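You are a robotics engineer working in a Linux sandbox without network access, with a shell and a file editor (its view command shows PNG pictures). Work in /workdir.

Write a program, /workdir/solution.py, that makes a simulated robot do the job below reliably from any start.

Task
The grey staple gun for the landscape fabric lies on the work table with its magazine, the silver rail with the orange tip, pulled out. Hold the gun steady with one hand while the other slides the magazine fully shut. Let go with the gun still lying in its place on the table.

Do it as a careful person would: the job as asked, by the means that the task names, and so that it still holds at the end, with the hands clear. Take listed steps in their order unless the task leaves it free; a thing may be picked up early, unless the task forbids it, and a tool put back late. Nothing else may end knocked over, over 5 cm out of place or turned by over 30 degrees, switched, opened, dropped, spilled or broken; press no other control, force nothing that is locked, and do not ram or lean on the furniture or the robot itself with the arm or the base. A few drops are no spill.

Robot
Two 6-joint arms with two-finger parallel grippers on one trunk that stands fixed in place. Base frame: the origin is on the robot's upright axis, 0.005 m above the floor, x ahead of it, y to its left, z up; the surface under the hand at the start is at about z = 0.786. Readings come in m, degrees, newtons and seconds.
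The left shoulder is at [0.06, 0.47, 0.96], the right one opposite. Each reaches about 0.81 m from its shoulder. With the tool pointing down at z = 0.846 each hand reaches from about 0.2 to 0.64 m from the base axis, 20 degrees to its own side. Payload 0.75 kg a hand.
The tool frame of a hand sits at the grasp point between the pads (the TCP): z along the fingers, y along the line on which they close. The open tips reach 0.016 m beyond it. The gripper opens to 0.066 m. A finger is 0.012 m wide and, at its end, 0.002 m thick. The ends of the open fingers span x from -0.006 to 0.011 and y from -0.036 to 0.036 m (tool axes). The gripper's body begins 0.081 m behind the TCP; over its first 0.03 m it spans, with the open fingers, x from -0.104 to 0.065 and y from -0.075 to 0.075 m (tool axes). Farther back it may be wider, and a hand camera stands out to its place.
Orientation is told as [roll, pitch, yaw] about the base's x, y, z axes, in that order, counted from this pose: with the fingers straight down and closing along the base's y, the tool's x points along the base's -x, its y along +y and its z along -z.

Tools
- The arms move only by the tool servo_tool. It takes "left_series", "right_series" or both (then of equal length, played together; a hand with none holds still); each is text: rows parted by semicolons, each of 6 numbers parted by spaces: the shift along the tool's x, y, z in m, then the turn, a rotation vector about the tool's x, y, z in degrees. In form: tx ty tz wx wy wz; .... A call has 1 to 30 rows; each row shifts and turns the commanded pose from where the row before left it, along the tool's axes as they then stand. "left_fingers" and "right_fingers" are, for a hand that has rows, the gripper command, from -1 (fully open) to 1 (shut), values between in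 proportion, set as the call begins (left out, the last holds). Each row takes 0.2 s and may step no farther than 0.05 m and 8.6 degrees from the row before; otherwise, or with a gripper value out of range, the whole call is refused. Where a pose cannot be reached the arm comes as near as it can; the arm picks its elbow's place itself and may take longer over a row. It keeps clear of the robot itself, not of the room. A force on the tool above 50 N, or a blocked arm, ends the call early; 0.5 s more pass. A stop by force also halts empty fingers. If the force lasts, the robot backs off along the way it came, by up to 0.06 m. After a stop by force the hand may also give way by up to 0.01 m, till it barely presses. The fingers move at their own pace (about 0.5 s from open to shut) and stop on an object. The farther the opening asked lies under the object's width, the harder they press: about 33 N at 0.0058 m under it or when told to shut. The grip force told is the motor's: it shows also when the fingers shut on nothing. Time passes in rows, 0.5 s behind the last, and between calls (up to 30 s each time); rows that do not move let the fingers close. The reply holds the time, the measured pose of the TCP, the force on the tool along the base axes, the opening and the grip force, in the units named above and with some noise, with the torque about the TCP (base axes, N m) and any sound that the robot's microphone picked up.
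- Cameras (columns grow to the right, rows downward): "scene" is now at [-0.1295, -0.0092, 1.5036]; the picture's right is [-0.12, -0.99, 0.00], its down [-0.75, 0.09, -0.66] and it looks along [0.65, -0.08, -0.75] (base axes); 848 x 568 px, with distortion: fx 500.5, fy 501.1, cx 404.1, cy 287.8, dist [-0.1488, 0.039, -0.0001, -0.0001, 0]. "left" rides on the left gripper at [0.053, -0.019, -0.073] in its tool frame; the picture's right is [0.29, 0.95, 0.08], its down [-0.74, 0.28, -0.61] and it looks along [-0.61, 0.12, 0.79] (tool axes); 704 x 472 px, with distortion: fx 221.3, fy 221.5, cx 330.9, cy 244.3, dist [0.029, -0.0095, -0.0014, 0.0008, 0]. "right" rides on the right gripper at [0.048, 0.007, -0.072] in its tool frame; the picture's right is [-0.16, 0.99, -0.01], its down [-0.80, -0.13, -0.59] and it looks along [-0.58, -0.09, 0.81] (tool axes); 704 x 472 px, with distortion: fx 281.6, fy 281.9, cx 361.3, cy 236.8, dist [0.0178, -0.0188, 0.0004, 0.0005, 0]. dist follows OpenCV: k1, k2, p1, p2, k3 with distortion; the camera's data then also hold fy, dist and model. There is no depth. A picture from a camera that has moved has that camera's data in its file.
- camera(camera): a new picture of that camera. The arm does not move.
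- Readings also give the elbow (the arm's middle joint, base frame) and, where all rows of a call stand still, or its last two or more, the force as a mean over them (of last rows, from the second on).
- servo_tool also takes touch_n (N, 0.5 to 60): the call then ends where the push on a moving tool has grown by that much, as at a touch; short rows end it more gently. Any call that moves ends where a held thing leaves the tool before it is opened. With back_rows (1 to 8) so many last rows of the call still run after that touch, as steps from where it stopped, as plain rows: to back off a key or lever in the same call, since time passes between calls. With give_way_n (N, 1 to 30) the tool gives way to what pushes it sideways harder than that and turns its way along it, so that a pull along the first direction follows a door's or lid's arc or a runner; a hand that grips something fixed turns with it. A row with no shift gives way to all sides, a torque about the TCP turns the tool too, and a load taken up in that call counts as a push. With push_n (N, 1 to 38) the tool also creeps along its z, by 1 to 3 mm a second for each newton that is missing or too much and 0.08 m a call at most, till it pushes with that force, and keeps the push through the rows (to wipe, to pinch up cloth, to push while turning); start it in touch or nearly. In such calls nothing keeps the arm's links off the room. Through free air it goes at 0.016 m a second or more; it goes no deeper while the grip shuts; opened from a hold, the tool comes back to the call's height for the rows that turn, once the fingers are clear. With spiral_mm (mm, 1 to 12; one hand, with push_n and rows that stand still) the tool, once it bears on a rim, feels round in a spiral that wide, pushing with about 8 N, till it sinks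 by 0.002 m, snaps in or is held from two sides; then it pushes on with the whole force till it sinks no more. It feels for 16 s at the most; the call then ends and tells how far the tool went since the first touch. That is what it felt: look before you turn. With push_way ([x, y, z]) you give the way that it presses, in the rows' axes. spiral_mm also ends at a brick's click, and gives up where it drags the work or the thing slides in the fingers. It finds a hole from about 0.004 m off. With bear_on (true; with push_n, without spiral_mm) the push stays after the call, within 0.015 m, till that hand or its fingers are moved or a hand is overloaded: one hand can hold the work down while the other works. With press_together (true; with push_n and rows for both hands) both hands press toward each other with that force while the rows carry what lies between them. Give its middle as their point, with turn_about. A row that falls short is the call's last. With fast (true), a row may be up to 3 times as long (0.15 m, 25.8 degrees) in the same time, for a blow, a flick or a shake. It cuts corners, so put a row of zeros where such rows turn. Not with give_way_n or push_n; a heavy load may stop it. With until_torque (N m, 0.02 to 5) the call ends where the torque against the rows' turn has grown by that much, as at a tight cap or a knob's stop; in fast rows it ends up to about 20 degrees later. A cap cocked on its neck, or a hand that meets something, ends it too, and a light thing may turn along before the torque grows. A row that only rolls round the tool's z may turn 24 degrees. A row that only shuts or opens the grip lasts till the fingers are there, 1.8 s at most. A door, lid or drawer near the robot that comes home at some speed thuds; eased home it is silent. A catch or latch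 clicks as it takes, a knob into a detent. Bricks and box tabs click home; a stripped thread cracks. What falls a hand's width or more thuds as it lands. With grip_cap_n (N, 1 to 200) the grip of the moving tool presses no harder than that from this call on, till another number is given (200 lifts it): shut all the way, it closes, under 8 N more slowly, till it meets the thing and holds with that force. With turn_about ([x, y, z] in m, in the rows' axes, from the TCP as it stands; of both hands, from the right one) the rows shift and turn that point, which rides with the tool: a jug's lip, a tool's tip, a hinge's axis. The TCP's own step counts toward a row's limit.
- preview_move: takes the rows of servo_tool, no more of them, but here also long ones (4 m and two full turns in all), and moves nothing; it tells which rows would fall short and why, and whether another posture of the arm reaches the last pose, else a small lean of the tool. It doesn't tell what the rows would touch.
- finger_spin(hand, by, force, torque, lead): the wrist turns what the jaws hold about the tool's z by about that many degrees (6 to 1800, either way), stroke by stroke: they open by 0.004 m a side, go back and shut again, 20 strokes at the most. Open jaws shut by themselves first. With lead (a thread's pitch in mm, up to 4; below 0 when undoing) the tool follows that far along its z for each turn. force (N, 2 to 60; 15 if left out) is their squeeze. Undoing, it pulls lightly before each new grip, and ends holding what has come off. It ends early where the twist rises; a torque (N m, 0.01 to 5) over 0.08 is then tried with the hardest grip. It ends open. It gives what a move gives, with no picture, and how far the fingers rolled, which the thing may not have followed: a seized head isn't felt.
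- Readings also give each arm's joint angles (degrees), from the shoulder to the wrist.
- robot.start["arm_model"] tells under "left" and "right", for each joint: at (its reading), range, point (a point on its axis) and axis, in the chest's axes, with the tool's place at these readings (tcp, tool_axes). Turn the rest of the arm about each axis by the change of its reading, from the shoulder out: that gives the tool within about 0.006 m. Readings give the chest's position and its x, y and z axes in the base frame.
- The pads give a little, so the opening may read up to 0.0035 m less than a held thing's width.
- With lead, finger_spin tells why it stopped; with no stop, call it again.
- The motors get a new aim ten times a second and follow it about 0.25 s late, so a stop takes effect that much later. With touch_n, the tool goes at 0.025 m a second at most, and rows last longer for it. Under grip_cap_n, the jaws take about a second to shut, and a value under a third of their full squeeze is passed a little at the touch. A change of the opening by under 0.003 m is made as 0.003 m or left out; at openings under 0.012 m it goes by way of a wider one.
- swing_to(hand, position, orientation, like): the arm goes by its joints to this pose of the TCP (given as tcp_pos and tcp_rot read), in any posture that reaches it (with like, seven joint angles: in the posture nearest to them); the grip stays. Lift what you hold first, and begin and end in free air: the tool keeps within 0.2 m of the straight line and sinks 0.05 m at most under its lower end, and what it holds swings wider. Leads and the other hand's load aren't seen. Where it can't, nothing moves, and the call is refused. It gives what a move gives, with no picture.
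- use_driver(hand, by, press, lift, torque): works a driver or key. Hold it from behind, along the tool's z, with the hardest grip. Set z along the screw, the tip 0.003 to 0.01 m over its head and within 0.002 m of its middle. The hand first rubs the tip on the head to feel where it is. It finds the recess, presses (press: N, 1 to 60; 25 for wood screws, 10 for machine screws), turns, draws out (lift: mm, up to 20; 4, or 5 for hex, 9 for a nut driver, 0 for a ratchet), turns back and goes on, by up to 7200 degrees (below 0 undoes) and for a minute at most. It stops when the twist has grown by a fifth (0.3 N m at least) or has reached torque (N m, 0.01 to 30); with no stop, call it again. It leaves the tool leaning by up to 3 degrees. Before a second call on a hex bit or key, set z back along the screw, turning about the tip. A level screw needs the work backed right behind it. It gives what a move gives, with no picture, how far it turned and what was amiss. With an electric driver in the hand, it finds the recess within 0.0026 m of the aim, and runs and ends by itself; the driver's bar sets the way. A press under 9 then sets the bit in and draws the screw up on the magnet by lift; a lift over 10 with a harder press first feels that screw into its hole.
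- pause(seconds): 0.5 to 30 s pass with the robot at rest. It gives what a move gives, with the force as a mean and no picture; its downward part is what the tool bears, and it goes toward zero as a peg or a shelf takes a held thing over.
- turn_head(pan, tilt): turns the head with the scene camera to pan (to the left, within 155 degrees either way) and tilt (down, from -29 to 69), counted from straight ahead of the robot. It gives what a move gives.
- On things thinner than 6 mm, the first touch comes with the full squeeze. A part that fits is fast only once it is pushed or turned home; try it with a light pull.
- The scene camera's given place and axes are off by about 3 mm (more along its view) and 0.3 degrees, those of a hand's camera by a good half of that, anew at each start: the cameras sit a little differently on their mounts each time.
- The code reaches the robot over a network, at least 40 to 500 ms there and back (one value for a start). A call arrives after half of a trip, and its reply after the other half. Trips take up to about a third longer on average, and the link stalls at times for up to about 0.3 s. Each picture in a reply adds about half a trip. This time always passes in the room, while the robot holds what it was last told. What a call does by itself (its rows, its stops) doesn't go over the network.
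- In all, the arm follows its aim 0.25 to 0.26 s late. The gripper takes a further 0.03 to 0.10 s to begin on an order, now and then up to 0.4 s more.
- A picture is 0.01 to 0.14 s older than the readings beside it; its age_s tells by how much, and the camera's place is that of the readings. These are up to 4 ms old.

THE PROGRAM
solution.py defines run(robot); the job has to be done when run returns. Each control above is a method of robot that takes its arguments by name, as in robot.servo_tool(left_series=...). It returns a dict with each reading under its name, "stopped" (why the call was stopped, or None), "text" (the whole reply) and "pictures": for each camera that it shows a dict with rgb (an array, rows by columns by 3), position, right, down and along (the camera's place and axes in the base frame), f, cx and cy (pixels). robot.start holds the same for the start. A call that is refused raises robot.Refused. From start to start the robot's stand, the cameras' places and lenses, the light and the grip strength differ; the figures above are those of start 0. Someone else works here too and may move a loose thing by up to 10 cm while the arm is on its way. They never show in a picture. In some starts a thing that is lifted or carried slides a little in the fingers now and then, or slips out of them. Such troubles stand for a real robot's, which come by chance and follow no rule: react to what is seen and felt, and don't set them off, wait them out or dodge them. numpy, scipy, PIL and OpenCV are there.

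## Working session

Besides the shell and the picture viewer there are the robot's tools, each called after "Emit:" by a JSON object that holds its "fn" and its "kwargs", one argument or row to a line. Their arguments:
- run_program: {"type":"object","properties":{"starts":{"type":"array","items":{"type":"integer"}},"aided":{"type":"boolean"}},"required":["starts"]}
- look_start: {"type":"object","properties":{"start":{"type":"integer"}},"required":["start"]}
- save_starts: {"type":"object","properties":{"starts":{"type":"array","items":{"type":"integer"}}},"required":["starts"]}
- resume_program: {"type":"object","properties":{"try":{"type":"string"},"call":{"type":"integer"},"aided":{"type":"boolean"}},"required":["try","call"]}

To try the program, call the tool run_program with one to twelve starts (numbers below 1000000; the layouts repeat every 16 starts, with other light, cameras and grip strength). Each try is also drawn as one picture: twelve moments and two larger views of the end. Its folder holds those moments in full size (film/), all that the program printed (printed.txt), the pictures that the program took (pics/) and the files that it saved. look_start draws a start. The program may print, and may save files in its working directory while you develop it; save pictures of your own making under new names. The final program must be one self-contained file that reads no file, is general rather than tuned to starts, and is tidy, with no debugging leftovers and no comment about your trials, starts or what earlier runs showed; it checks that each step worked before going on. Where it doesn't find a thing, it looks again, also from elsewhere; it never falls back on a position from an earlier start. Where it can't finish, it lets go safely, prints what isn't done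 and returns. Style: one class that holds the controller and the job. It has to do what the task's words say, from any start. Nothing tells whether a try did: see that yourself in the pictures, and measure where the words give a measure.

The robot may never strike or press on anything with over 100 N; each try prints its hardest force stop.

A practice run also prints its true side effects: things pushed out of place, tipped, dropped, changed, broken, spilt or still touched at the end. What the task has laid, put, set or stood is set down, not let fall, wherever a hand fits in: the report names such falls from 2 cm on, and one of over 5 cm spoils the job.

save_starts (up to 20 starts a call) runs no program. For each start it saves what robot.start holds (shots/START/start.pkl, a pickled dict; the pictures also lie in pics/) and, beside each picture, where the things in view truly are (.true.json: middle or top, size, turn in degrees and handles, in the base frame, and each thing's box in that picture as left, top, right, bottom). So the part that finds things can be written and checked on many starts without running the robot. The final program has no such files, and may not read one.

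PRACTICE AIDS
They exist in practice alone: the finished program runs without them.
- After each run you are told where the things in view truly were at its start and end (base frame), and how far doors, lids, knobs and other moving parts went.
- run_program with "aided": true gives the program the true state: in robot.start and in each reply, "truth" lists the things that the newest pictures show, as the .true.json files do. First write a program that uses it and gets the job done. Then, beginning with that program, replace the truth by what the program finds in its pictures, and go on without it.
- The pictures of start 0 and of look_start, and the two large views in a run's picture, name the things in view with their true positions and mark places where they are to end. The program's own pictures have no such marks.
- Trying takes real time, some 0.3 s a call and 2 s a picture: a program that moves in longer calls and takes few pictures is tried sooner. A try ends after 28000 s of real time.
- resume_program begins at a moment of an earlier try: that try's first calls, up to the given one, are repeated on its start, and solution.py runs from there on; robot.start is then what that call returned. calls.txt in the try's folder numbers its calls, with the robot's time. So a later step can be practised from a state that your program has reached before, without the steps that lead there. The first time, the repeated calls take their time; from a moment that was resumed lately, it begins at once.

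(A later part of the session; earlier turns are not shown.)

```bash
cd /workdir && cat > dev/lib.py <<'E'
import pickle,json,cv2,numpy as np
def load(i):
    s=pickle.load(open(f'/workdir/shots/{i}/start.pkl','rb'))
    T={}
    for c in ('left','right','scene'):
        for t in json.load(open(f'/workdir/shots/{i}/pics/000_{c}.true.json'))['things']: T[t['name']]=t
    return s,T
def proj(p,X):
    X=np.asarray(X,float); d=X-np.array(p['position'])
    z=d@np.array(p['along']); x=d@np.array(p['right'])/z; y=d@np.array(p['down'])/z
    k1,k2,p1,p2,k3=p.get('dist',np.zeros(5))
    r2=x*x+y*y; g=1+k1*r2+k2*r2*r2+k3*r2**3
    xd=x*g+2*p1*x*y+p2*(r2+2*x*x); yd=y*g+p1*(r2+2*y*y)+2*p2*x*y
    return np.stack([p['f']*xd+p['cx'],p.get('fy',p['f'])*yd+p['cy']],-1)
def gunframe(T):
    g=T['staple gun']; a=np.radians(g['yaw'])
    u=-np.array([np.cos(a),np.sin(a),0]); v=np.cross([0,0,1],u)
    return np.array(g['centre']),u,v,g['size'][0]/0.172
E
cat > dev/ortho.py <<'E'
import sys; sys.path.insert(0,'dev')
from lib import *
ims=[]
for i in (11,14,5,12):
    s,T=load(i); c,u,v,k=gunframe(T); p=s['pictures']['scene']
    U,V=np.meshgrid(np.arange(-0.11,0.21,0.0004),np.arange(0.09,-0.13,-0.0004))
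    X=c+k*(U[...,None]*u+V[...,None]*v+np.array([0,0,0.0145]))
    q=proj(p,X).astype(np.float32)
    ims.append(cv2.remap(p['rgb'][:,:,::-1].copy(),q[...,0],q[...,1],cv2.INTER_CUBIC))
cv2.imwrite('dev/o.png',np.vstack([np.hstack(ims[:2]),np.hstack(ims[2:])]))
for i in range(20):
    s,T=load(i)
    print(i,[(c,p['f'],p.get('model'),np.round(p.get('dist',0),3).tolist()) for c,p in s['pictures'].items()], s['pictures']['scene']['position'])
E
python3 dev/ortho.py
```

```text
0 [('scene', 500.5, 'radial', [-0.149, 0.039, -0.0, -0.0, 0.0]), ('right', 281.6, 'radial', [0.018, -0.019, 0.0, 0.0, 0.0]), ('left', 221.3, 'radial', [0.029, -0.01, -0.001, 0.001, 0.0])] [-0.1295 -0.0092  1.5036]
1 [('scene', 412.8, 'radial', [-0.112, 0.023, -0.002, -0.0, 0.0]), ('right', 282.7, 'radial', [0.022, -0.021, -0.001, -0.0, 0.0]), ('left', 253.5, 'radial', [0.086, -0.03, 0.002, -0.001, 0.0])] [-0.121   0.0143  1.5215]
2 [('scene', 419.1, 'radial', [-0.114, 0.026, -0.0, -0.001, 0.0]), ('right', 259.9, 'radial', [0.08, 0.015, -0.001, -0.001, 0.0]), ('left', 199.7, 'radial', [0.021, -0.0, -0.001, -0.0, 0.0])] [-0.1375  0.0386  1.5059]
3 [('scene', 370.4, 'radial', [-0.133, 0.046, -0.001, 0.0, 0.0]), ('right', 268.7, 'radial', [0.052, -0.026, 0.001, 0.001, 0.0]), ('left', 262.7, 'radial', [0.029, -0.018, -0.0, -0.0, 0.0])] [-0.1469 -0.0137  1.4848]
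4 [('scene', 341.9, 'radial', [-0.136, 0.068, 0.001, 0.001, 0.0]), ('right', 186.7, 'radial', [0.06, -0.006, 0.001, -0.0, 0.0]), ('left', 222.8, 'radial', [0.089, -0.024, 0.001, 0.002, 0.0])] [-0.1315 -0.0161  1.5024]
5 [('scene', 455.5, 'radial', [-0.098, 0.034, -0.001, 0.001, 0.0]), ('right', 257.6, 'radial', [0.085, -0.032, 0.0, -0.0, 0.0]), ('left', 258.7, 'radial', [0.059, -0.023, -0.002, 0.001, 0.0])] [-0.1298 -0.0134  1.5042]
6 [('scene', 419.9, 'radial', [-0.12, 0.055, -0.001, -0.001, 0.0]), ('right', 205.6, 'radial', [0.089, -0.02, 0.002, 0.0, 0.0]), ('left', 221.7, 'radial', [0.039, -0.012, 0.0, -0.0, 0.0])] [-0.1284 -0.0048  1.5049]
7 [('scene', 461.5, 'radial', [-0.102, 0.024, 0.001, 0.0, 0.0]), ('right', 177.0, 'radial', [0.029, 0.0, -0.001, -0.0, 0.0]), ('left', 224.9, 'radial', [0.085, -0.021, -0.0, -0.001, 0.0])] [-0.1368 -0.0187  1.4964]
8 [('scene', 392.0, 'radial', [-0.071, 0.02, 0.001, 0.0, 0.0]), ('right', 217.9, 'radial', [0.012, 0.015, -0.001, -0.001, 0.0]), ('left', 221.8, 'radial', [0.055, -0.015, -0.002, 0.001, 0.0])] [-0.1495 -0.0194  1.484 ]
9 [('scene', 392.9, 'radial', [-0.123, 0.032, 0.002, 0.001, 0.0]), ('right', 209.9, 'radial', [0.018, -0.006, 0.001, -0.001, 0.0]), ('left', 235.2, 'radial', [0.032, -0.013, -0.0, 0.0, 0.0])] [-0.1464  0.0154  1.4857]
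10 [('scene', 385.7, 'radial', [-0.096, 0.026, -0.0, 0.001, 0.0]), ('right', 178.5, 'radial', [0.063, -0.005, -0.0, 0.001, 0.0]), ('left', 281.9, 'radial', [0.054, -0.03, 0.0, 0.0, 0.0])] [-0.14   -0.0021  1.49  ]
11 [('scene', 483.5, 'radial', [-0.114, 0.029, 0.0, -0.001, 0.0]), ('right', 187.1, 'radial', [0.041, -0.002, -0.0, -0.001, 0.0]), ('left', 214.3, 'radial', [0.01, 0.008, 0.0, 0.001, 0.0])] [-0.1303 -0.0096  1.5025]
12 [('scene', 500.8, 'radial', [-0.147, 0.029, -0.001, 0.001, 0.0]), ('right', 177.2, 'radial', [0.082, -0.013, -0.001, -0.002, 0.0]), ('left', 181.7, 'radial', [0.018, 0.007, -0.0, -0.0, 0.0])] [-0.1335  0.0346  1.5089]
13 [('scene', 418.6, 'radial', [-0.115, 0.024, 0.0, -0.001, 0.0]), ('right', 244.6, 'radial', [0.015, -0.011, -0.001, 0.001, 0.0]), ('left', 223.7, 'radial', [0.059, -0.017, 0.001, 0.0, 0.0])] [-0.1318  0.0353  1.5123]
14 [('scene', 432.2, 'radial', [-0.108, 0.02, 0.001, 0.0, 0.0]), ('right', 249.1, 'radial', [0.016, -0.013, 0.0, 0.0, 0.0]), ('left', 229.7, 'radial', [0.018, 0.018, -0.0, 0.0, 0.0])] [-0.1393  0.0271  1.4967]
15 [('scene', 399.7, 'radial', [-0.086, 0.03, -0.001, -0.002, 0.0]), ('right', 216.4, 'radial', [0.05, -0.011, -0.0, 0.001, 0.0]), ('left', 181.4, 'radial', [0.073, -0.013, 0.0, 0.001, 0.0])] [-0.1503  0.0274  1.4861]
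16 [('scene', 410.0, 'radial', [-0.109, 0.013, 0.001, 0.0, 0.0]), ('right', 168.4, 'radial', [0.075, -0.01, 0.001, -0.002, 0.0]), ('left', 207.0, 'radial', [0.086, -0.01, -0.001, -0.0, 0.0])] [-0.1345  0.0154  1.498 ]
17 [('scene', 406.2, 'radial', [-0.124, 0.037, -0.001, 0.001, 0.0]), ('right', 238.3, 'radial', [0.068, -0.023, 0.001, 0.001, 0.0]), ('left', 201.3, 'radial', [0.022, -0.004, 0.0, 0.001, 0.0])] [-0.1361  0.0335  1.5042]
18 [('scene', 447.7, 'radial', [-0.138, 0.027, 0.002, -0.001, 0.0]), ('right', 210.7, 'radial', [0.082, -0.016, -0.0, 0.0, 0.0]), ('left', 251.5, 'radial', [0.085, -0.03, 0.0, -0.0, 0.0])] [-0.131   0.0115  1.5019]
19 [('scene', 491.7, 'radial', [-0.108, 0.031, 0.002, 0.002, 0.0]), ('right', 306.0, 'radial', [0.038, -0.033, -0.001, 0.0, 0.0]), ('left', 223.5, 'radial', [0.051, -0.015, -0.0, 0.001, 0.0])] [-0.1315 -0.0126  1.5014]
```

View /workdir/dev/o.png

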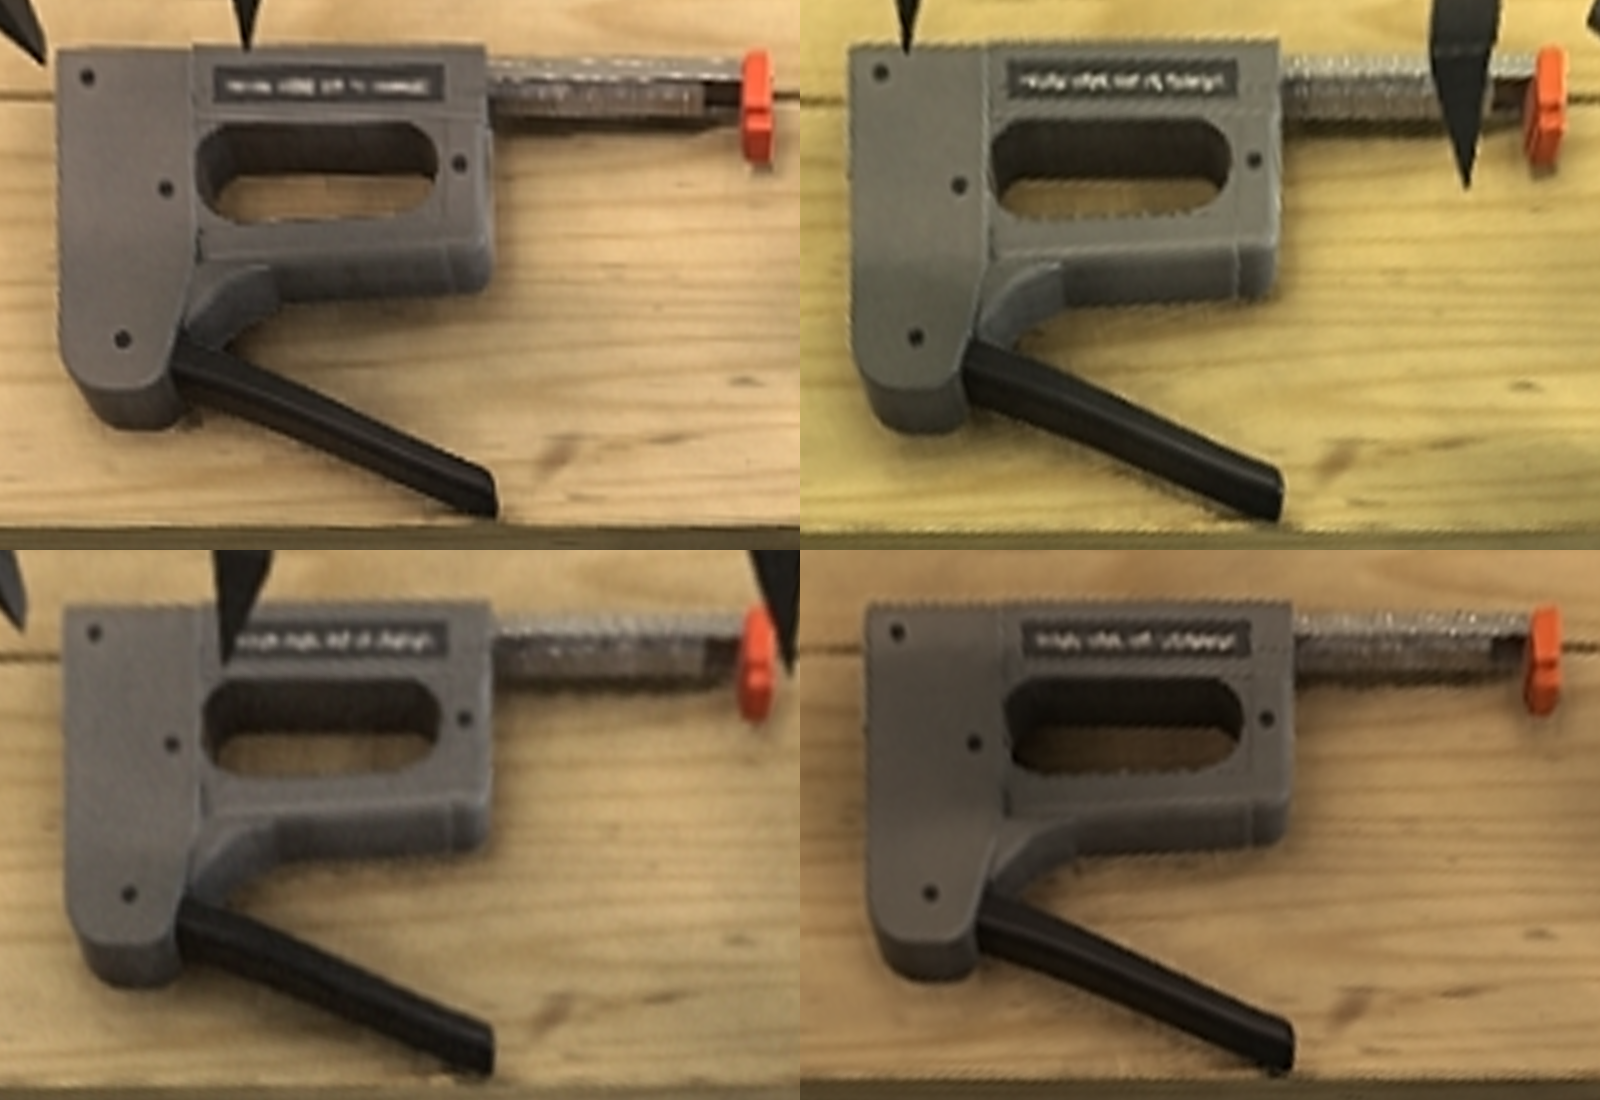

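```bash
cd /workdir && cat > solution.py <<'E'
import numpy as np, pickle
from scipy.spatial.transform import Rotation as Rot
R0=np.diag([-1.,1,-1])
def rpy(r): return Rot.from_euler('xyz',r,degrees=True).as_matrix()@R0
class C:
    def __init__(s,robot):
        s.r=robot; s.last=robot.start; s.log=[]
        s.cmd={h:s.pose(h) for h in('left','right')}
    def pose(s,h): return np.array(s.last[h+'_tcp_pos']),rpy(s.last[h+'_tcp_rot'])
    def move(s,step=0.03,still=0,kw={},**goals):
        n=1
        for h,(p,R) in goals.items():
            p0,Ra=s.cmd[h]
            n=max(n,int(np.ceil(np.linalg.norm(p-p0)/step)),int(np.ceil(np.degrees(Rot.from_matrix(Ra.T@R).magnitude())/7)))
        a=dict(kw)
        for h,(p,R) in goals.items():
            p0,Ra=s.cmd[h]; w=Rot.from_matrix(Ra.T@R).as_rotvec()/n; rows=[]
            for i in range(n):
                Ri=Ra@Rot.from_rotvec(w*i).as_matrix()
                rows.append(' '.join('%.5f'%x for x in [*(Ri.T@(p-p0)/n),*np.degrees(w)]))
            rows+=['0 0 0 0 0 0']*still
            a[h+'_series']=';'.join(rows); s.cmd[h]=(np.array(p),R)
        s.last=s.r.servo_tool(**a); s.log.append(s.last)
        print('t',s.last['time_s'],'stopped',s.last['stopped'],list(s.last.get('pictures',{})))
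        for h in('left','right'):
            p,R=s.pose(h)
            print(' ',h,p,'err mm',np.round((p-s.cmd[h][0])*1000,1),'deg',np.round(Rot.from_matrix(R@s.cmd[h][1].T).as_rotvec(degrees=True),1),'F',s.last[h+'_wrist_force'],'open',s.last[h+'_opening'],s.last[h+'_joint angles'])
    def cam(s,*cs):
        for c in cs:
            r=s.r.camera(camera=c); s.log.append(r)
        return r
def run(robot):
    c=C(robot)
    T={t['name']:t for t in robot.start['truth']} if isinstance(robot.start['truth'],list) else robot.start['truth']
    print(type(robot.start['truth']),list(T))
    g=T['staple gun']; a=np.radians(g['yaw']); o=np.array(g['centre']); k=g['size'][0]/.172
    u=-np.array([np.cos(a),np.sin(a),0]); z=np.array([0,0,1.]); v=np.cross(z,u); y=g['yaw']-90
    P=lambda a,b,h:o+k*(a*u+b*v)+h*z
    c.move(left=(P(-0.02,0.06,0.15),rpy([0,0,y])),right=(P(0.24,0.056,0.15),rpy([0,0,y])))
    print(c.last['text']); print([k for k in c.last])
    r=c.cam('scene','left','right'); print(r['text'],list(r))
    c.move(left=(P(0.0,0.053,0.12),rpy([0,0,y-90])),right=(P(0.24,0.056,0.08),rpy([0,0,y+90])))
    c.cam('scene','left','right')
    c.move(left=(P(0.0,0.053,0.05),rpy([0,0,y-90])),right=(P(0.22,0.056,0.05),rpy([0,-25,y+90])),kw=dict(right_fingers=1))
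    c.cam('scene','left','right')
    c.move(left=c.cmd['left'],right=c.cmd['right'],still=3)
    c.move(left=(P(0.0,0.0,0.10),rpy([0,20,y])),right=(P(0.22,0.056,0.06),rpy([30,0,y])))
    c.cam('scene','left','right')
    c.move(left=(P(0.02,0.053,0.10),rpy([0,0,y+90])),right=(P(0.22,0.056,0.08),rpy([0,0,y-90])))
    c.cam('scene','left','right')
    c.move(left=(P(0.01,0.053,0.05),rpy([0,15,y+90])),right=(P(0.21,0.056,0.05),rpy([0,25,y-90])))
    c.cam('scene','left','right')
    c.move(left=(P(-0.1,0.053,0.2),rpy([0,0,y])),right=(P(0.3,0.056,0.2),rpy([0,0,y])))
    pickle.dump(c.log,open('log.pkl','wb'))
E
```

```text
(no output)
```

Emit:
{"fn": "run_program", "kwargs": {
  "starts": [1],
  "aided": true
}}

```text
start 1: the program ran to its end; ended at 26 s after 26 calls; force stops 0; side effects: none; picture: runs/002_start1/film.png
truly, at the start (base frame, m): staple gun middle [0.44, 0.166, 0.894], turned 83.0 degrees; staple magazine middle [0.489, 0.004, 0.894], slid to 0.1069 (shut 0.0, open 0.112); staple gun lever middle [0.359, 0.162, 0.894], turned to -0.0 degrees (shut 0.0, open 27.0); magazine catch middle [0.462, -0.049, 0.894], slid to -0.0 (shut 0.0, open 0.005); wasp spray can middle [0.655, 0.207, 1.01], turned 98.0 degrees; spray can cap middle [0.655, 0.207, 1.133], turned 98.0 degrees; sanding block middle [0.504, 0.525, 0.895], turned -97.0 degrees; staple strip middle [0.733, 0.338, 0.888], turned -102.0 degrees; staple box middle [0.743, 0.336, 0.888], turned -102.0 degrees; staple strip middle [0.753, 0.334, 0.888], turned -102.0 degrees
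truly, at the end (base frame, m): staple gun middle [0.44, 0.166, 0.894], turned 83.0 degrees; staple magazine middle [0.489, 0.004, 0.894], slid to 0.1069 (shut 0.0, open 0.112); spray can cap middle [0.655, 0.207, 1.133], turned 98.0 degrees; wasp spray can middle [0.655, 0.207, 1.01], turned 98.0 degrees; magazine catch middle [0.462, -0.049, 0.894], slid to -0.0 (shut 0.0, open 0.005); staple gun lever middle [0.359, 0.162, 0.894], turned to -0.0 degrees (shut 0.0, open 27.0); sanding block middle [0.504, 0.525, 0.895], turned -97.0 degrees; staple strip middle [0.733, 0.338, 0.888], turned -102.0 degrees; staple box middle [0.743, 0.336, 0.888], turned -102.0 degrees; staple strip middle [0.753, 0.334, 0.888], turned -102.0 degrees
truly, parts that move: staple magazine slides from 0 (shut) to 112 (open) mm: 106.9 at the start, 106.9 to 106.9 on the way, 106.9 at the end; staple gun lever turns from 0 (shut) to 27 (open) degrees: -0 at the start, -0 to -0 on the way, -0 at the end; magazine catch slides from 0 (shut) to 5 (open) mm: -0 at the start, -0 to -0 on the way, -0 at the end
n about the tool's z of", "right joints allow a turn about the tool's z of", 'chest position', 'chest axes', 'head pan, tilt', 'truth', 'pictures']
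taken ['stopped', 'text', 'taken', 'truth', 'pictures']
t 6.1 stopped None []
  left [0.4796 0.1697 1.0145] err mm [-18.5  10.8   0.5] deg [0.3 0.4 1.8] F [14.0, -9.1, 8.0] open 0.0659 [35.6, 35.0, 0.0, 46.8, -0.1, 98.7, -59.7]
  right [ 0.4351 -0.0964  0.9664] err mm [-34.    8.3  -7.6] deg [-1.1  1.6  0.9] F [24.3, 24.1, 5.8] open 0.0659 [44.7, 39.4, 0.0, 48.4, 0.4, 94.2, -39.1]
t 8.6 stopped None []
  left [0.4784 0.1692 0.9371] err mm [-19.7  10.3  -6.9] deg [0.9 1.1 1.3] F [18.1, -12.2, 3.3] open 0.0659 [35.7, 35.3, 0.0, 61.1, -0.1, 85.0, -60.0]
  right [ 0.436  -0.0748  0.9376] err mm [-35.8   8.   -6.4] deg [-1.4  1.7  1.5] F [18.4, 16.0, -0.5] open 0.0 [40.2, 29.1, 0.0, 74.9, 19.6, 61.3, -51.2]
t 11.0 stopped None []
  left [0.4783 0.1692 0.9366] err mm [-19.8  10.3  -7.4] deg [0.9 1.1 1.3] F [17.6, -12.8, 3.1] open 0.0659 [35.7, 35.3, 0.0, 61.2, -0.1, 84.9, -60.0]
  right [ 0.4358 -0.0745  0.9376] err mm [-36.    8.3  -6.4] deg [-1.1  1.8  1.3] F [18.1, 16.0, 0.2] open 0.0 [40.2, 29.0, 0.0, 75.1, 19.9, 61.0, -51.3]
t 14.6 stopped None []
  left [0.4217 0.1733 0.9914] err mm [-18.3   7.3  -2.6] deg [0.3 0.1 0.7] F [11.9, -8.1, 2.9] open 0.0659 [35.4, 36.8, 0.0, 50.4, 10.0, 110.4, 31.1]
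  right [ 0.4362 -0.075   0.9481] err mm [-35.6   7.8  -5.9] deg [-1.1  1.4  1.8] F [18.4, 13.5, -0.6] open 0.0 [38.8, 26.5, 0.0, 78.7, 25.3, 57.4, 33.8]
t 19.2 stopped None []
  left [0.4753 0.148  0.9982] err mm [-20.1  11.1   4.2] deg [-0.1  0.1  1. ] F [-22.1, 17.7, -9.1] open 0.0659 [37.7, 36.8, 0.0, 46.9, 0.2, 96.4, 121.7]
  right [ 0.4358 -0.0762  0.9869] err mm [-36.    6.6  12.9] deg [ 0.5 -0.4  1.5] F [-21.6, -23.5, -10.3] open 0.0 [46.3, 42.2, 0.0, 39.2, 0.1, 97.9, 141.8]
t 21.7 stopped None []
  left [0.4755 0.1574 0.9311] err mm [-21.3   9.5 -12.9] deg [1.4 1.7 1.1] F [21.7, -13.7, 0.5] open 0.0659 [31.9, 31.7, 0.0, 69.7, 13.8, 74.5, 113.0]
  right [ 0.4362 -0.0647  0.9366] err mm [-36.9   7.1  -7.4] deg [-1.3  1.4  1.5] F [18.7, 15.5, 0.6] open 0.0 [41.1, 30.3, 0.0, 73.0, 19.3, 61.3, 129.8]
t 26.2 stopped None []
  left [0.4916 0.2773 1.0788] err mm [-20.    8.8 -15.2] deg [0.6 2.1 1.4] F [2.6, -2.1, -7.2] open 0.0659 [23.9, 27.5, 0.0, 47.1, 0.3, 107.7, 18.4]
  right [ 0.4275 -0.1657  1.1067] err mm [-33.5   4.8  12.7] deg [0.7 0.3 0.8] F [-9.4, -6.9, -5.7] open 0.0 [39.3, 29.2, 0.0, 38.6, 0.8, 112.0, 45.8]
```

```bash
cd /workdir && ls -R runs/002_start1 | head -80 | tr '\n' ' '; head -c 3500 runs/002_start1/printed.txt; head -c 1500 runs/002_start1/calls.txt
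```

```text
runs/002_start1: calls.txt film film.png log.pkl pics printed.txt solution.py  runs/002_start1/film: 00_0s.png 01_2s.png 02_2s.png 03_6s.png 04_9s.png 05_15s.png 06_15s.png 07_15s.png 08_19s.png 09_22s.png 10_22s.png 11_26s.png  runs/002_start1/pics: 000_left.json 000_left.png 000_right.json 000_right.png 000_scene.json 000_scene.png 002_scene.json 002_scene.png 003_left.json 003_left.png 004_right.json 004_right.png 006_scene.json 006_scene.png 007_left.json 007_left.png 008_right.json 008_right.png 010_scene.json 010_scene.png 011_left.json 011_left.png 012_right.json 012_right.png 016_scene.json 016_scene.png 017_left.json 017_left.png 018_right.json 018_right.png 020_scene.json 020_scene.png 021_left.json 021_left.png 022_right.json 022_right.png 024_scene.json 024_scene.png 025_left.json 025_left.png 026_right.json 026_right.png <class 'list'> ['staple gun', 'staple magazine', 'staple gun lever', 'magazine catch', 'wasp spray can', 'spray can cap', 'sanding block', 'staple strip', 'staple box']
t 1.9 stopped None []
  left [0.4854 0.1912 1.0496] err mm [-23.1  11.3   5.6] deg [0.1 0.1 1. ] F [-24.6, 15.4, -12.8] open 0.0659 [33.3, 34.5, 0.0, 40.9, 0.0, 104.8, 27.3]
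  right [ 0.4342 -0.0974  1.0564] err mm [-34.9   7.3  12.4] deg [0.1 0.2 1.4] F [-8.0, -8.3, -3.0] open 0.0659 [44.8, 47.6, 0.0, 15.1, 0.3, 117.4, 50.5]
time_s: 1.9
left_tcp_pos: [0.4854, 0.1912, 1.0496]
left_tcp_rot: [0.1, 0.1, -6.0]
left_wrist_force: [-24.6, 15.4, -12.8]
left_moment: [-0.13, -0.33, 0.06]
left_opening: 0.0659
left_finger_force: 0.0
left_joint angles: [33.3, 34.5, 0.0, 40.9, 0.0, 104.8, 27.3]
left_elbow: [0.2429, 0.3499, 1.1731]
right_tcp_pos: [0.4342, -0.0974, 1.0564]
right_tcp_rot: [0.1, 0.2, -5.6]
right_wrist_force: [-8.0, -8.3, -3.0]
right_moment: [0.25, -0.35, -0.14]
right_opening: 0.0659
right_finger_force: 0.0
right_joint angles: [44.8, 47.6, 0.0, 15.1, 0.3, 117.4, 50.5]
right_elbow: [0.2461, -0.2862, 1.118]
right hand out of reach, approached as far as the arm can: row 6 (row 6: the arm is stretched; short by 0.009 m and 0.0 degrees)
left joints allow a turn about the tool's z of: [200.0, -140.0]
right joints allow a turn about the tool's z of: [120.0, -220.0]
chest position: [0.0, 0.0, 0.96]
chest axes: [[1.0, 0.0, 0.0], [0.0, 1.0, 0.0], [0.0, 0.0, 1.0]]
head pan, tilt: [9.4, 36.5]
['stopped', 'text', 'time_s', 'left_tcp_pos', 'left_tcp_rot', 'left_wrist_force', 'left_moment', 'left_opening', 'left_finger_force', 'left_joint angles', 'left_elbow', 'right_tcp_pos', 'right_tcp_rot', 'right_wrist_force', 'right_moment', 'right_opening', 'right_finger_force', 'right_joint angles', 'right_elbow', 'right hand out of reach, approached as far as the arm can', "left joints allow a turn about the tool's z of", "right joints allow a turn about the tool's z of", 'chest position', 'chest axes', 'head pan, tilt', 'truth', 'pictures']
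taken ['stopped', 'text', 'taken', 'truth', 'pictures']
t 6.1 stopped None []
  left [0.4796 0.1697 1.0145] err mm [-18.5  10.8   0.5] deg [0.3 0.4 1.8] F [14.0, -9.1, 8.0] open 0.0659 [35.6, 35.0, 0.0, 46.8, -0.1, 98.7, -59.7]
  right [ 0.4351 -0.0964  0.9664] err mm [-34.    8.3  -7.6] deg [-1.1  1.6  0.9] F [24.3, 24.1, 5.8] open 0.0659 [44.7, 39.4, 0.0, 48.4, 0.4, 94.2, -39.1]
t 8.6 stopped None []
  left [0.4784 0.1692 0.9371] err mm [-19.7  10.3  -6.9] deg [0.9 1.1 1.3] F [18.1, -12.2, 3.3] open 0.0659 [35.7, 35.3, 0.0, 61.1, -0.1, 85.0, -60.0]
  right [ 0.436  -0.0748  0.9376] err mm [-35.8   8.   -6.4] deg [-1.4  1.7  1.5] F [18.4, 16.0, -0.5] open 0.0 [40.2, 29.1, 0.0, 74.9, 19.6, 61.3, -51.2]
t 11.0 stopped None []
  left [0.4783 0.1692 0.9366] err mm [-19.8  10.3  -7.4] deg [0.9 1.1 1.3] F [17.6, -12.8, 3.1] open 0.0659 [35.7, 35.3, 0.0, 61.2, -0.1, 84.9, -60.0]
  right [ 0.4358 -0.0745  0.9376] err mm [-36.    8.3  -6.4] deg [-1.1  1.8  1.3] F [18.1, 16.0, 0.2] open 0.0 [40.2, 29.0, 0.0, 75.1, 19.9, 61.0, -51.3]
t 14.6 stopped None []
  left [0.4217 0.1733 0.9914] err mm [-18.3   7.3  -2.6] deg [0.3 0.1 0.7] F [11.9, -8.1, 2.9] open 0.0659 [35.4, 36.8, 0.0, 50.4, 10.0, 110.4, 31.1]
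  right [ 0.4362 -0.075   0.9481] err mm [-35.6   7.8  -5.9] deg [-1.1  1.4  1.8] F [18.4, 13.5, -0.6] open 0.0 [38.8, 26.5, 0.0, 78.7, 25.3, 57.4, 33.8]
t 19.2 stopped None []
  left [0.4753 0.148  0.9982] err mm [-20.1  11.1   4.2] deg [-0.1  0.1  1. ] F [-22.1, 17.71 1.9 s servo_tool
2 2.1 s camera
3 2.4 s camera
4 2.7 s camera
5 6.1 s servo_tool
6 6.3 s camera
7 6.7 s camera
8 7.0 s camera
9 8.6 s servo_tool
10 8.8 s camera
11 9.1 s camera
12 9.4 s camera
13 11.0 s servo_tool
14 14.6 s servo_tool
15 14.8 s camera
16 15.1 s camera
17 15.4 s camera
18 19.2 s servo_tool
19 19.4 s camera
20 19.7 s camera
21 20.1 s camera
22 21.7 s servo_tool
23 21.9 s camera
24 22.2 s camera
25 22.5 s camera
26 26.2 s servo_tool
```

View /workdir/runs/002_start1/film.png

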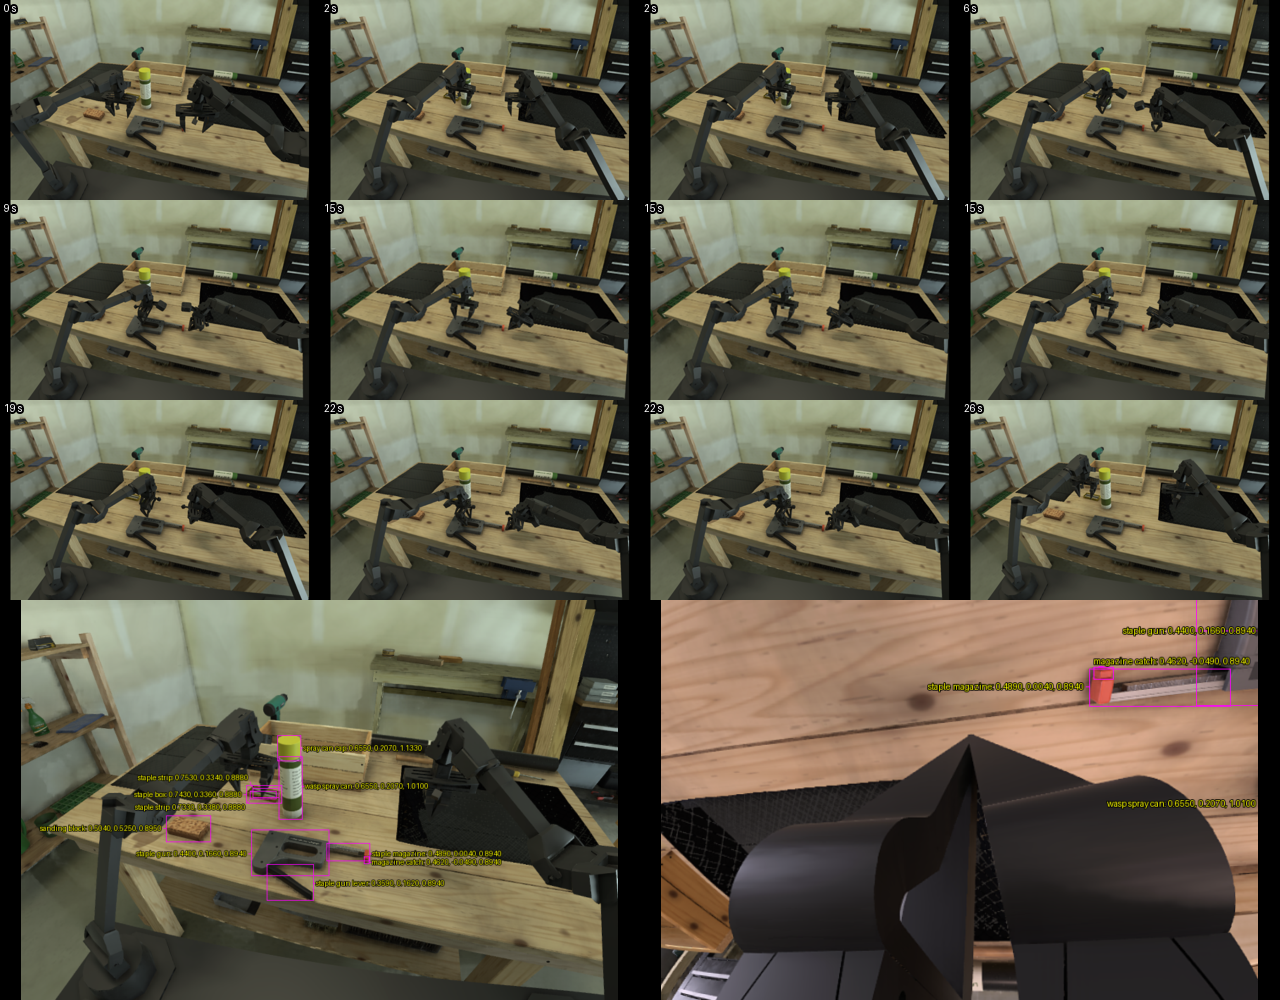

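```bash
cd /workdir && cat > dev/m.py <<'E'
import sys,cv2,numpy as np
out,cols,w=sys.argv[1],int(sys.argv[2]),int(sys.argv[3]); ims=[]
for f in sys.argv[4:]:
    im=cv2.imread(f); im=cv2.resize(im,(w,int(w*0.67)),interpolation=cv2.INTER_AREA); cv2.putText(im,'/'.join(f.split('/')[-3::2]),(5,15),0,.5,(0,255,255),1); ims.append(im)
while len(ims)%cols: ims.append(ims[0]*0)
cv2.imwrite(out,np.vstack([np.hstack(ims[i:i+cols]) for i in range(0,len(ims),cols)]))
E
P=runs/002_start1/pics; python3 dev/m.py dev/a.png 3 600 $P/0{03,07,11,17,21,25}_left.png; python3 dev/m.py dev/b.png 3 600 $P/0{04,08,12,18,22,26}_right.png
python3 -c "
import cv2,numpy as np
ims=[cv2.resize(cv2.imread('$P/0%s_scene.png'%n)[170:430,260:660],None,fx=2,fy=2,interpolation=cv2.INTER_CUBIC) for n in ('06','10','16','24')]
im=np.vstack([np.hstack(ims[:2]),np.hstack(ims[2:])])
cv2.imwrite('dev/c.png',(255*(im/255.)**0.65).astype('uint8'))"
```

```text
(no output)
```

View /workdir/dev/a.png

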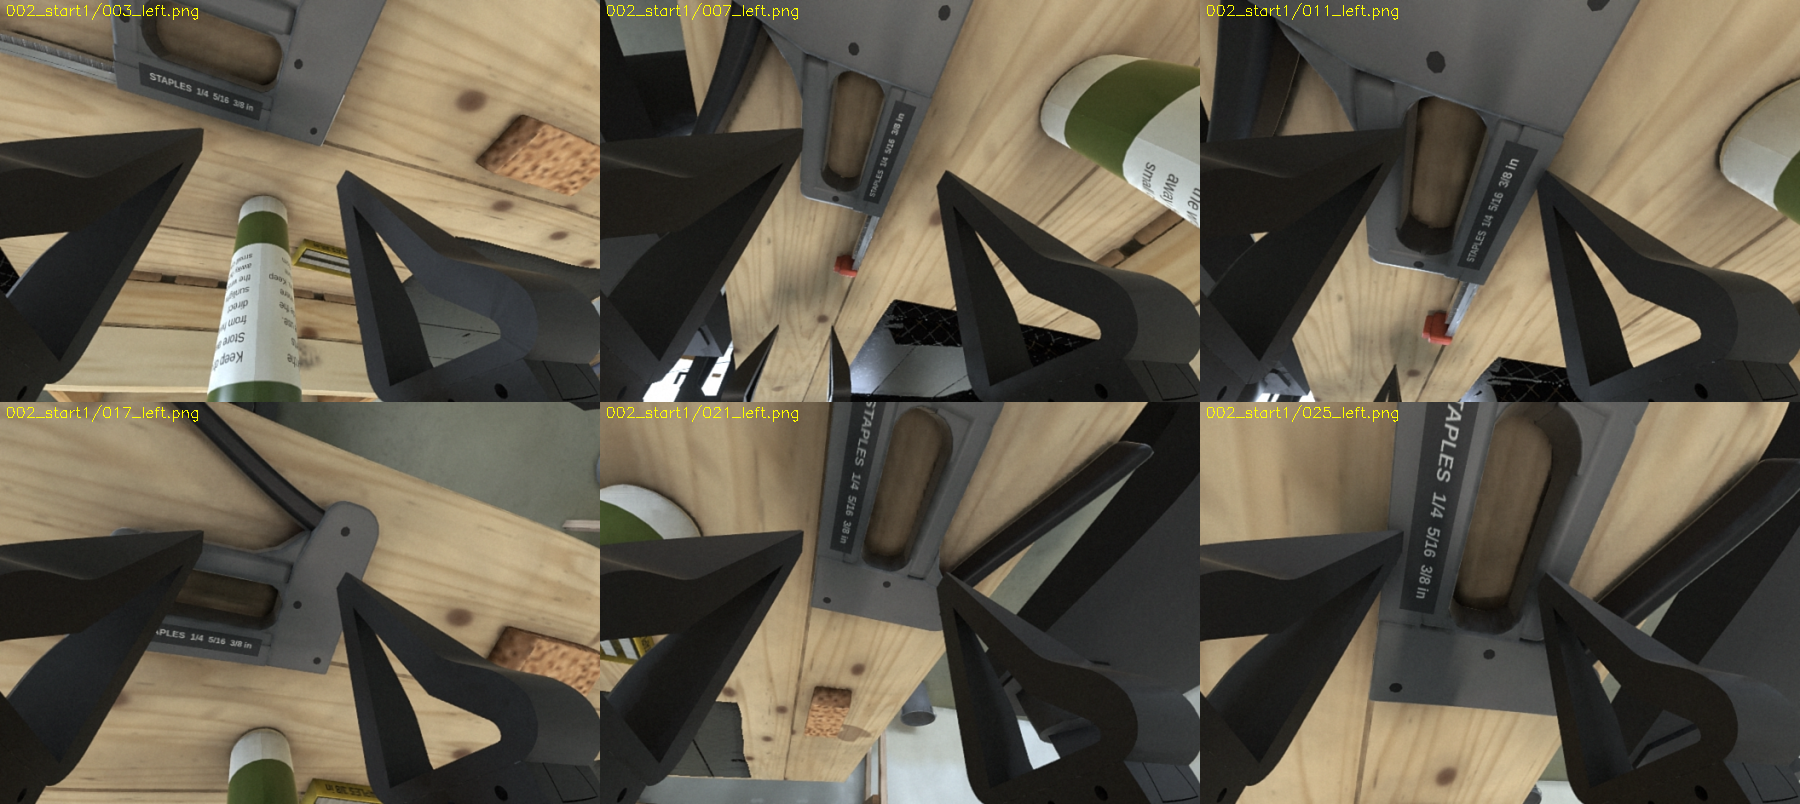

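View /workdir/dev/b.png

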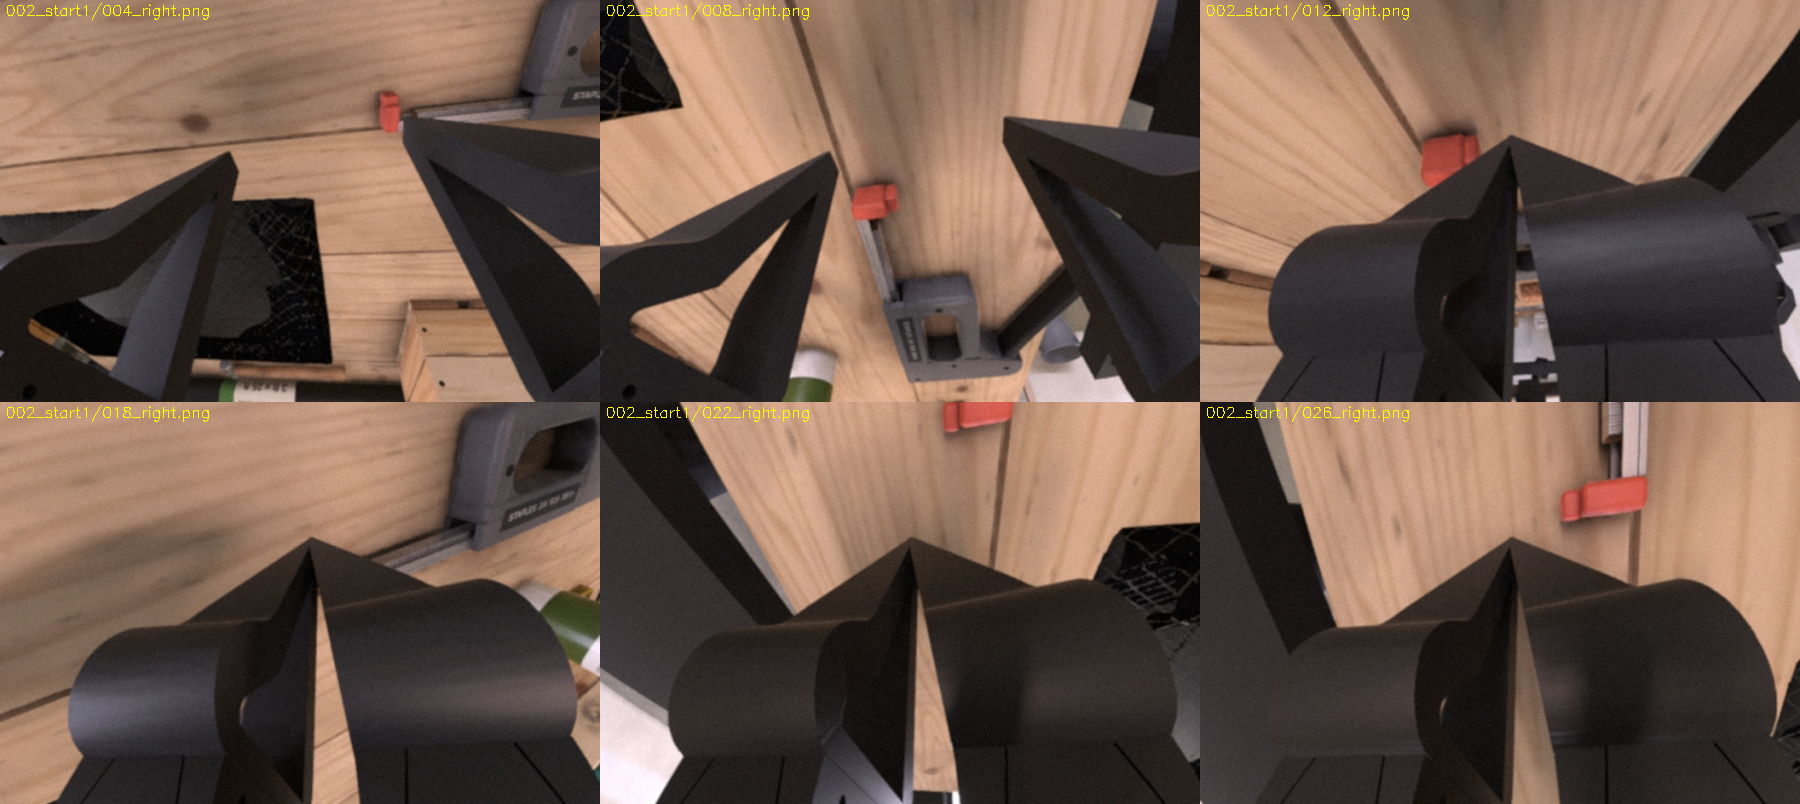

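View /workdir/dev/c.png

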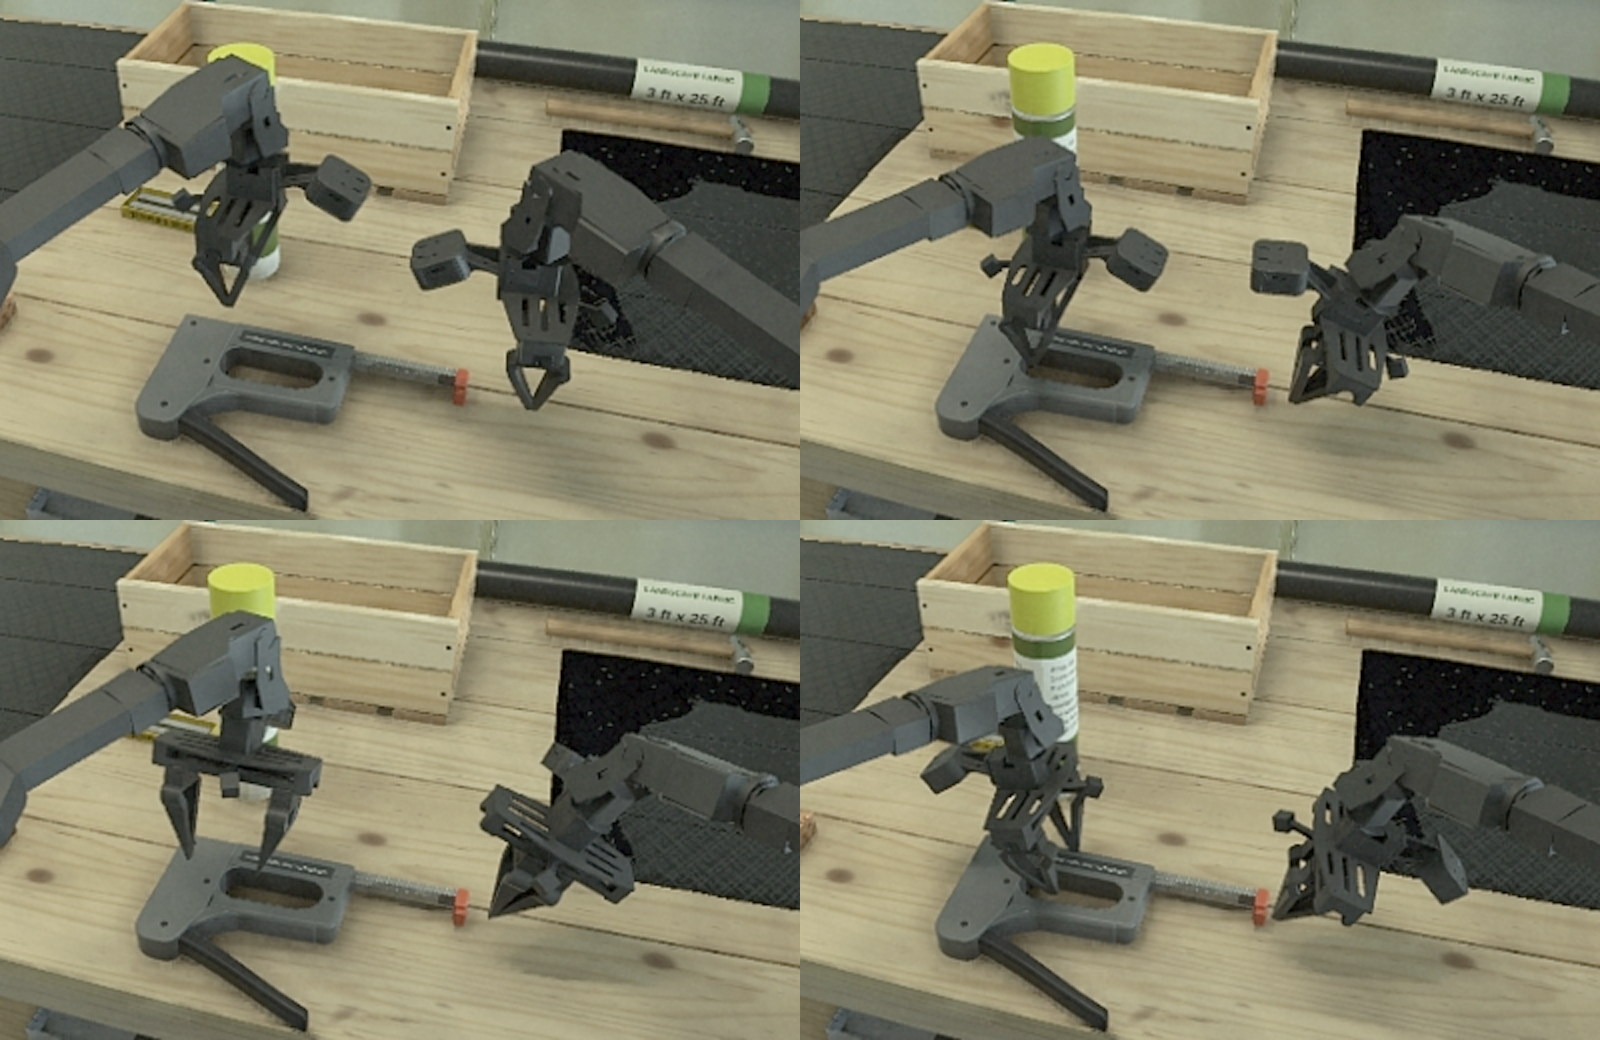

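```bash
cd /workdir && cat > dev/avg.py <<'E'
import sys; sys.path.insert(0,'dev')
from lib import *
res=0.0002
U,V=np.meshgrid(np.arange(-0.10,0.21,res),np.arange(0.08,-0.13,-res))
ims=[]
for i in range(20):
    s,T=load(i); c,u,v,k=gunframe(T); p=s['pictures']['scene']
    X=c+k*(U[...,None]*u+V[...,None]*v+np.array([0,0,0.0145]))
    q=proj(p,X).astype(np.float32)
    ims.append(cv2.remap(p['rgb'][:,:,::-1].copy(),q[...,0],q[...,1],cv2.INTER_CUBIC))
def feat(im): 
    return cv2.resize(np.log(im[...,2].astype(np.float32)+20),None,fx=.25,fy=.25,interpolation=cv2.INTER_AREA)
ref=feat(ims[11]); mask=np.zeros(ref.shape,np.uint8); mask[5:190,5:245]=1
Ws=[]
for im in ims:
    W=np.eye(2,3,dtype=np.float32)
    cc,W=cv2.findTransformECC(ref,feat(im),W,cv2.MOTION_AFFINE,(3,100,1e-6),mask,3); W[:,2]*=4; Ws.append(np.vstack([W,[0,0,1]]))
M=np.linalg.inv(np.mean(Ws,0))
out=np.mean([cv2.warpAffine(im,(W@M)[:2],im.shape[1::-1],flags=cv2.WARP_INVERSE_MAP|cv2.INTER_LINEAR,borderMode=cv2.BORDER_REPLICATE) for im,W in zip(ims,Ws)],0)
out=np.clip(1.25*(out+1.0*(out-cv2.GaussianBlur(out,(0,0),8))),0,255).astype(np.uint8)
for a in range(-100,210,10):
    x=int((a/1000+.1)/res); cv2.putText(out,str(a),(x-10,12),0,.4,(255,0,0))
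    for b in range(-120,80,10):
        y=int((.08-b/1000)/res); cv2.circle(out,(x,y),1,(255,255,0),-1); cv2.putText(out,str(b),(0,y+4),0,.4,(255,0,0))
cv2.imwrite('dev/o.png',out)
E
python3 dev/avg.py
python3 - <<'E'
import sys; sys.path.insert(0,'/workdir/dev')
from lib import *
r=[]
for i in range(16):
    s,T=load(i); c,u,v,k=gunframe(T); m=T['staple magazine']
    f=lambda p,o=0:[((np.array(p)-c)@u-o)/k,(np.array(p)-c)@v/k]
    r.append(f(m['handles'][0],m['now'])+f(T['magazine catch']['centre'],m['now'])+f(T['staple gun lever']['pivot'])+[m['shut_open'][1]/k]+list(np.array(T['staple gun']['size'])/k))
print(np.round(np.mean(r,0)*1000,1),np.round(np.std(r,0)*1000,1))
E
```

```text
[ 93.6  56.9  94.   42.1 -57.  -47.2 101.5 172.   29.  137.1] [0.5 1.1 0.4 1.2 0.5 0.5 0.3 0.  0.2 0.3]
```

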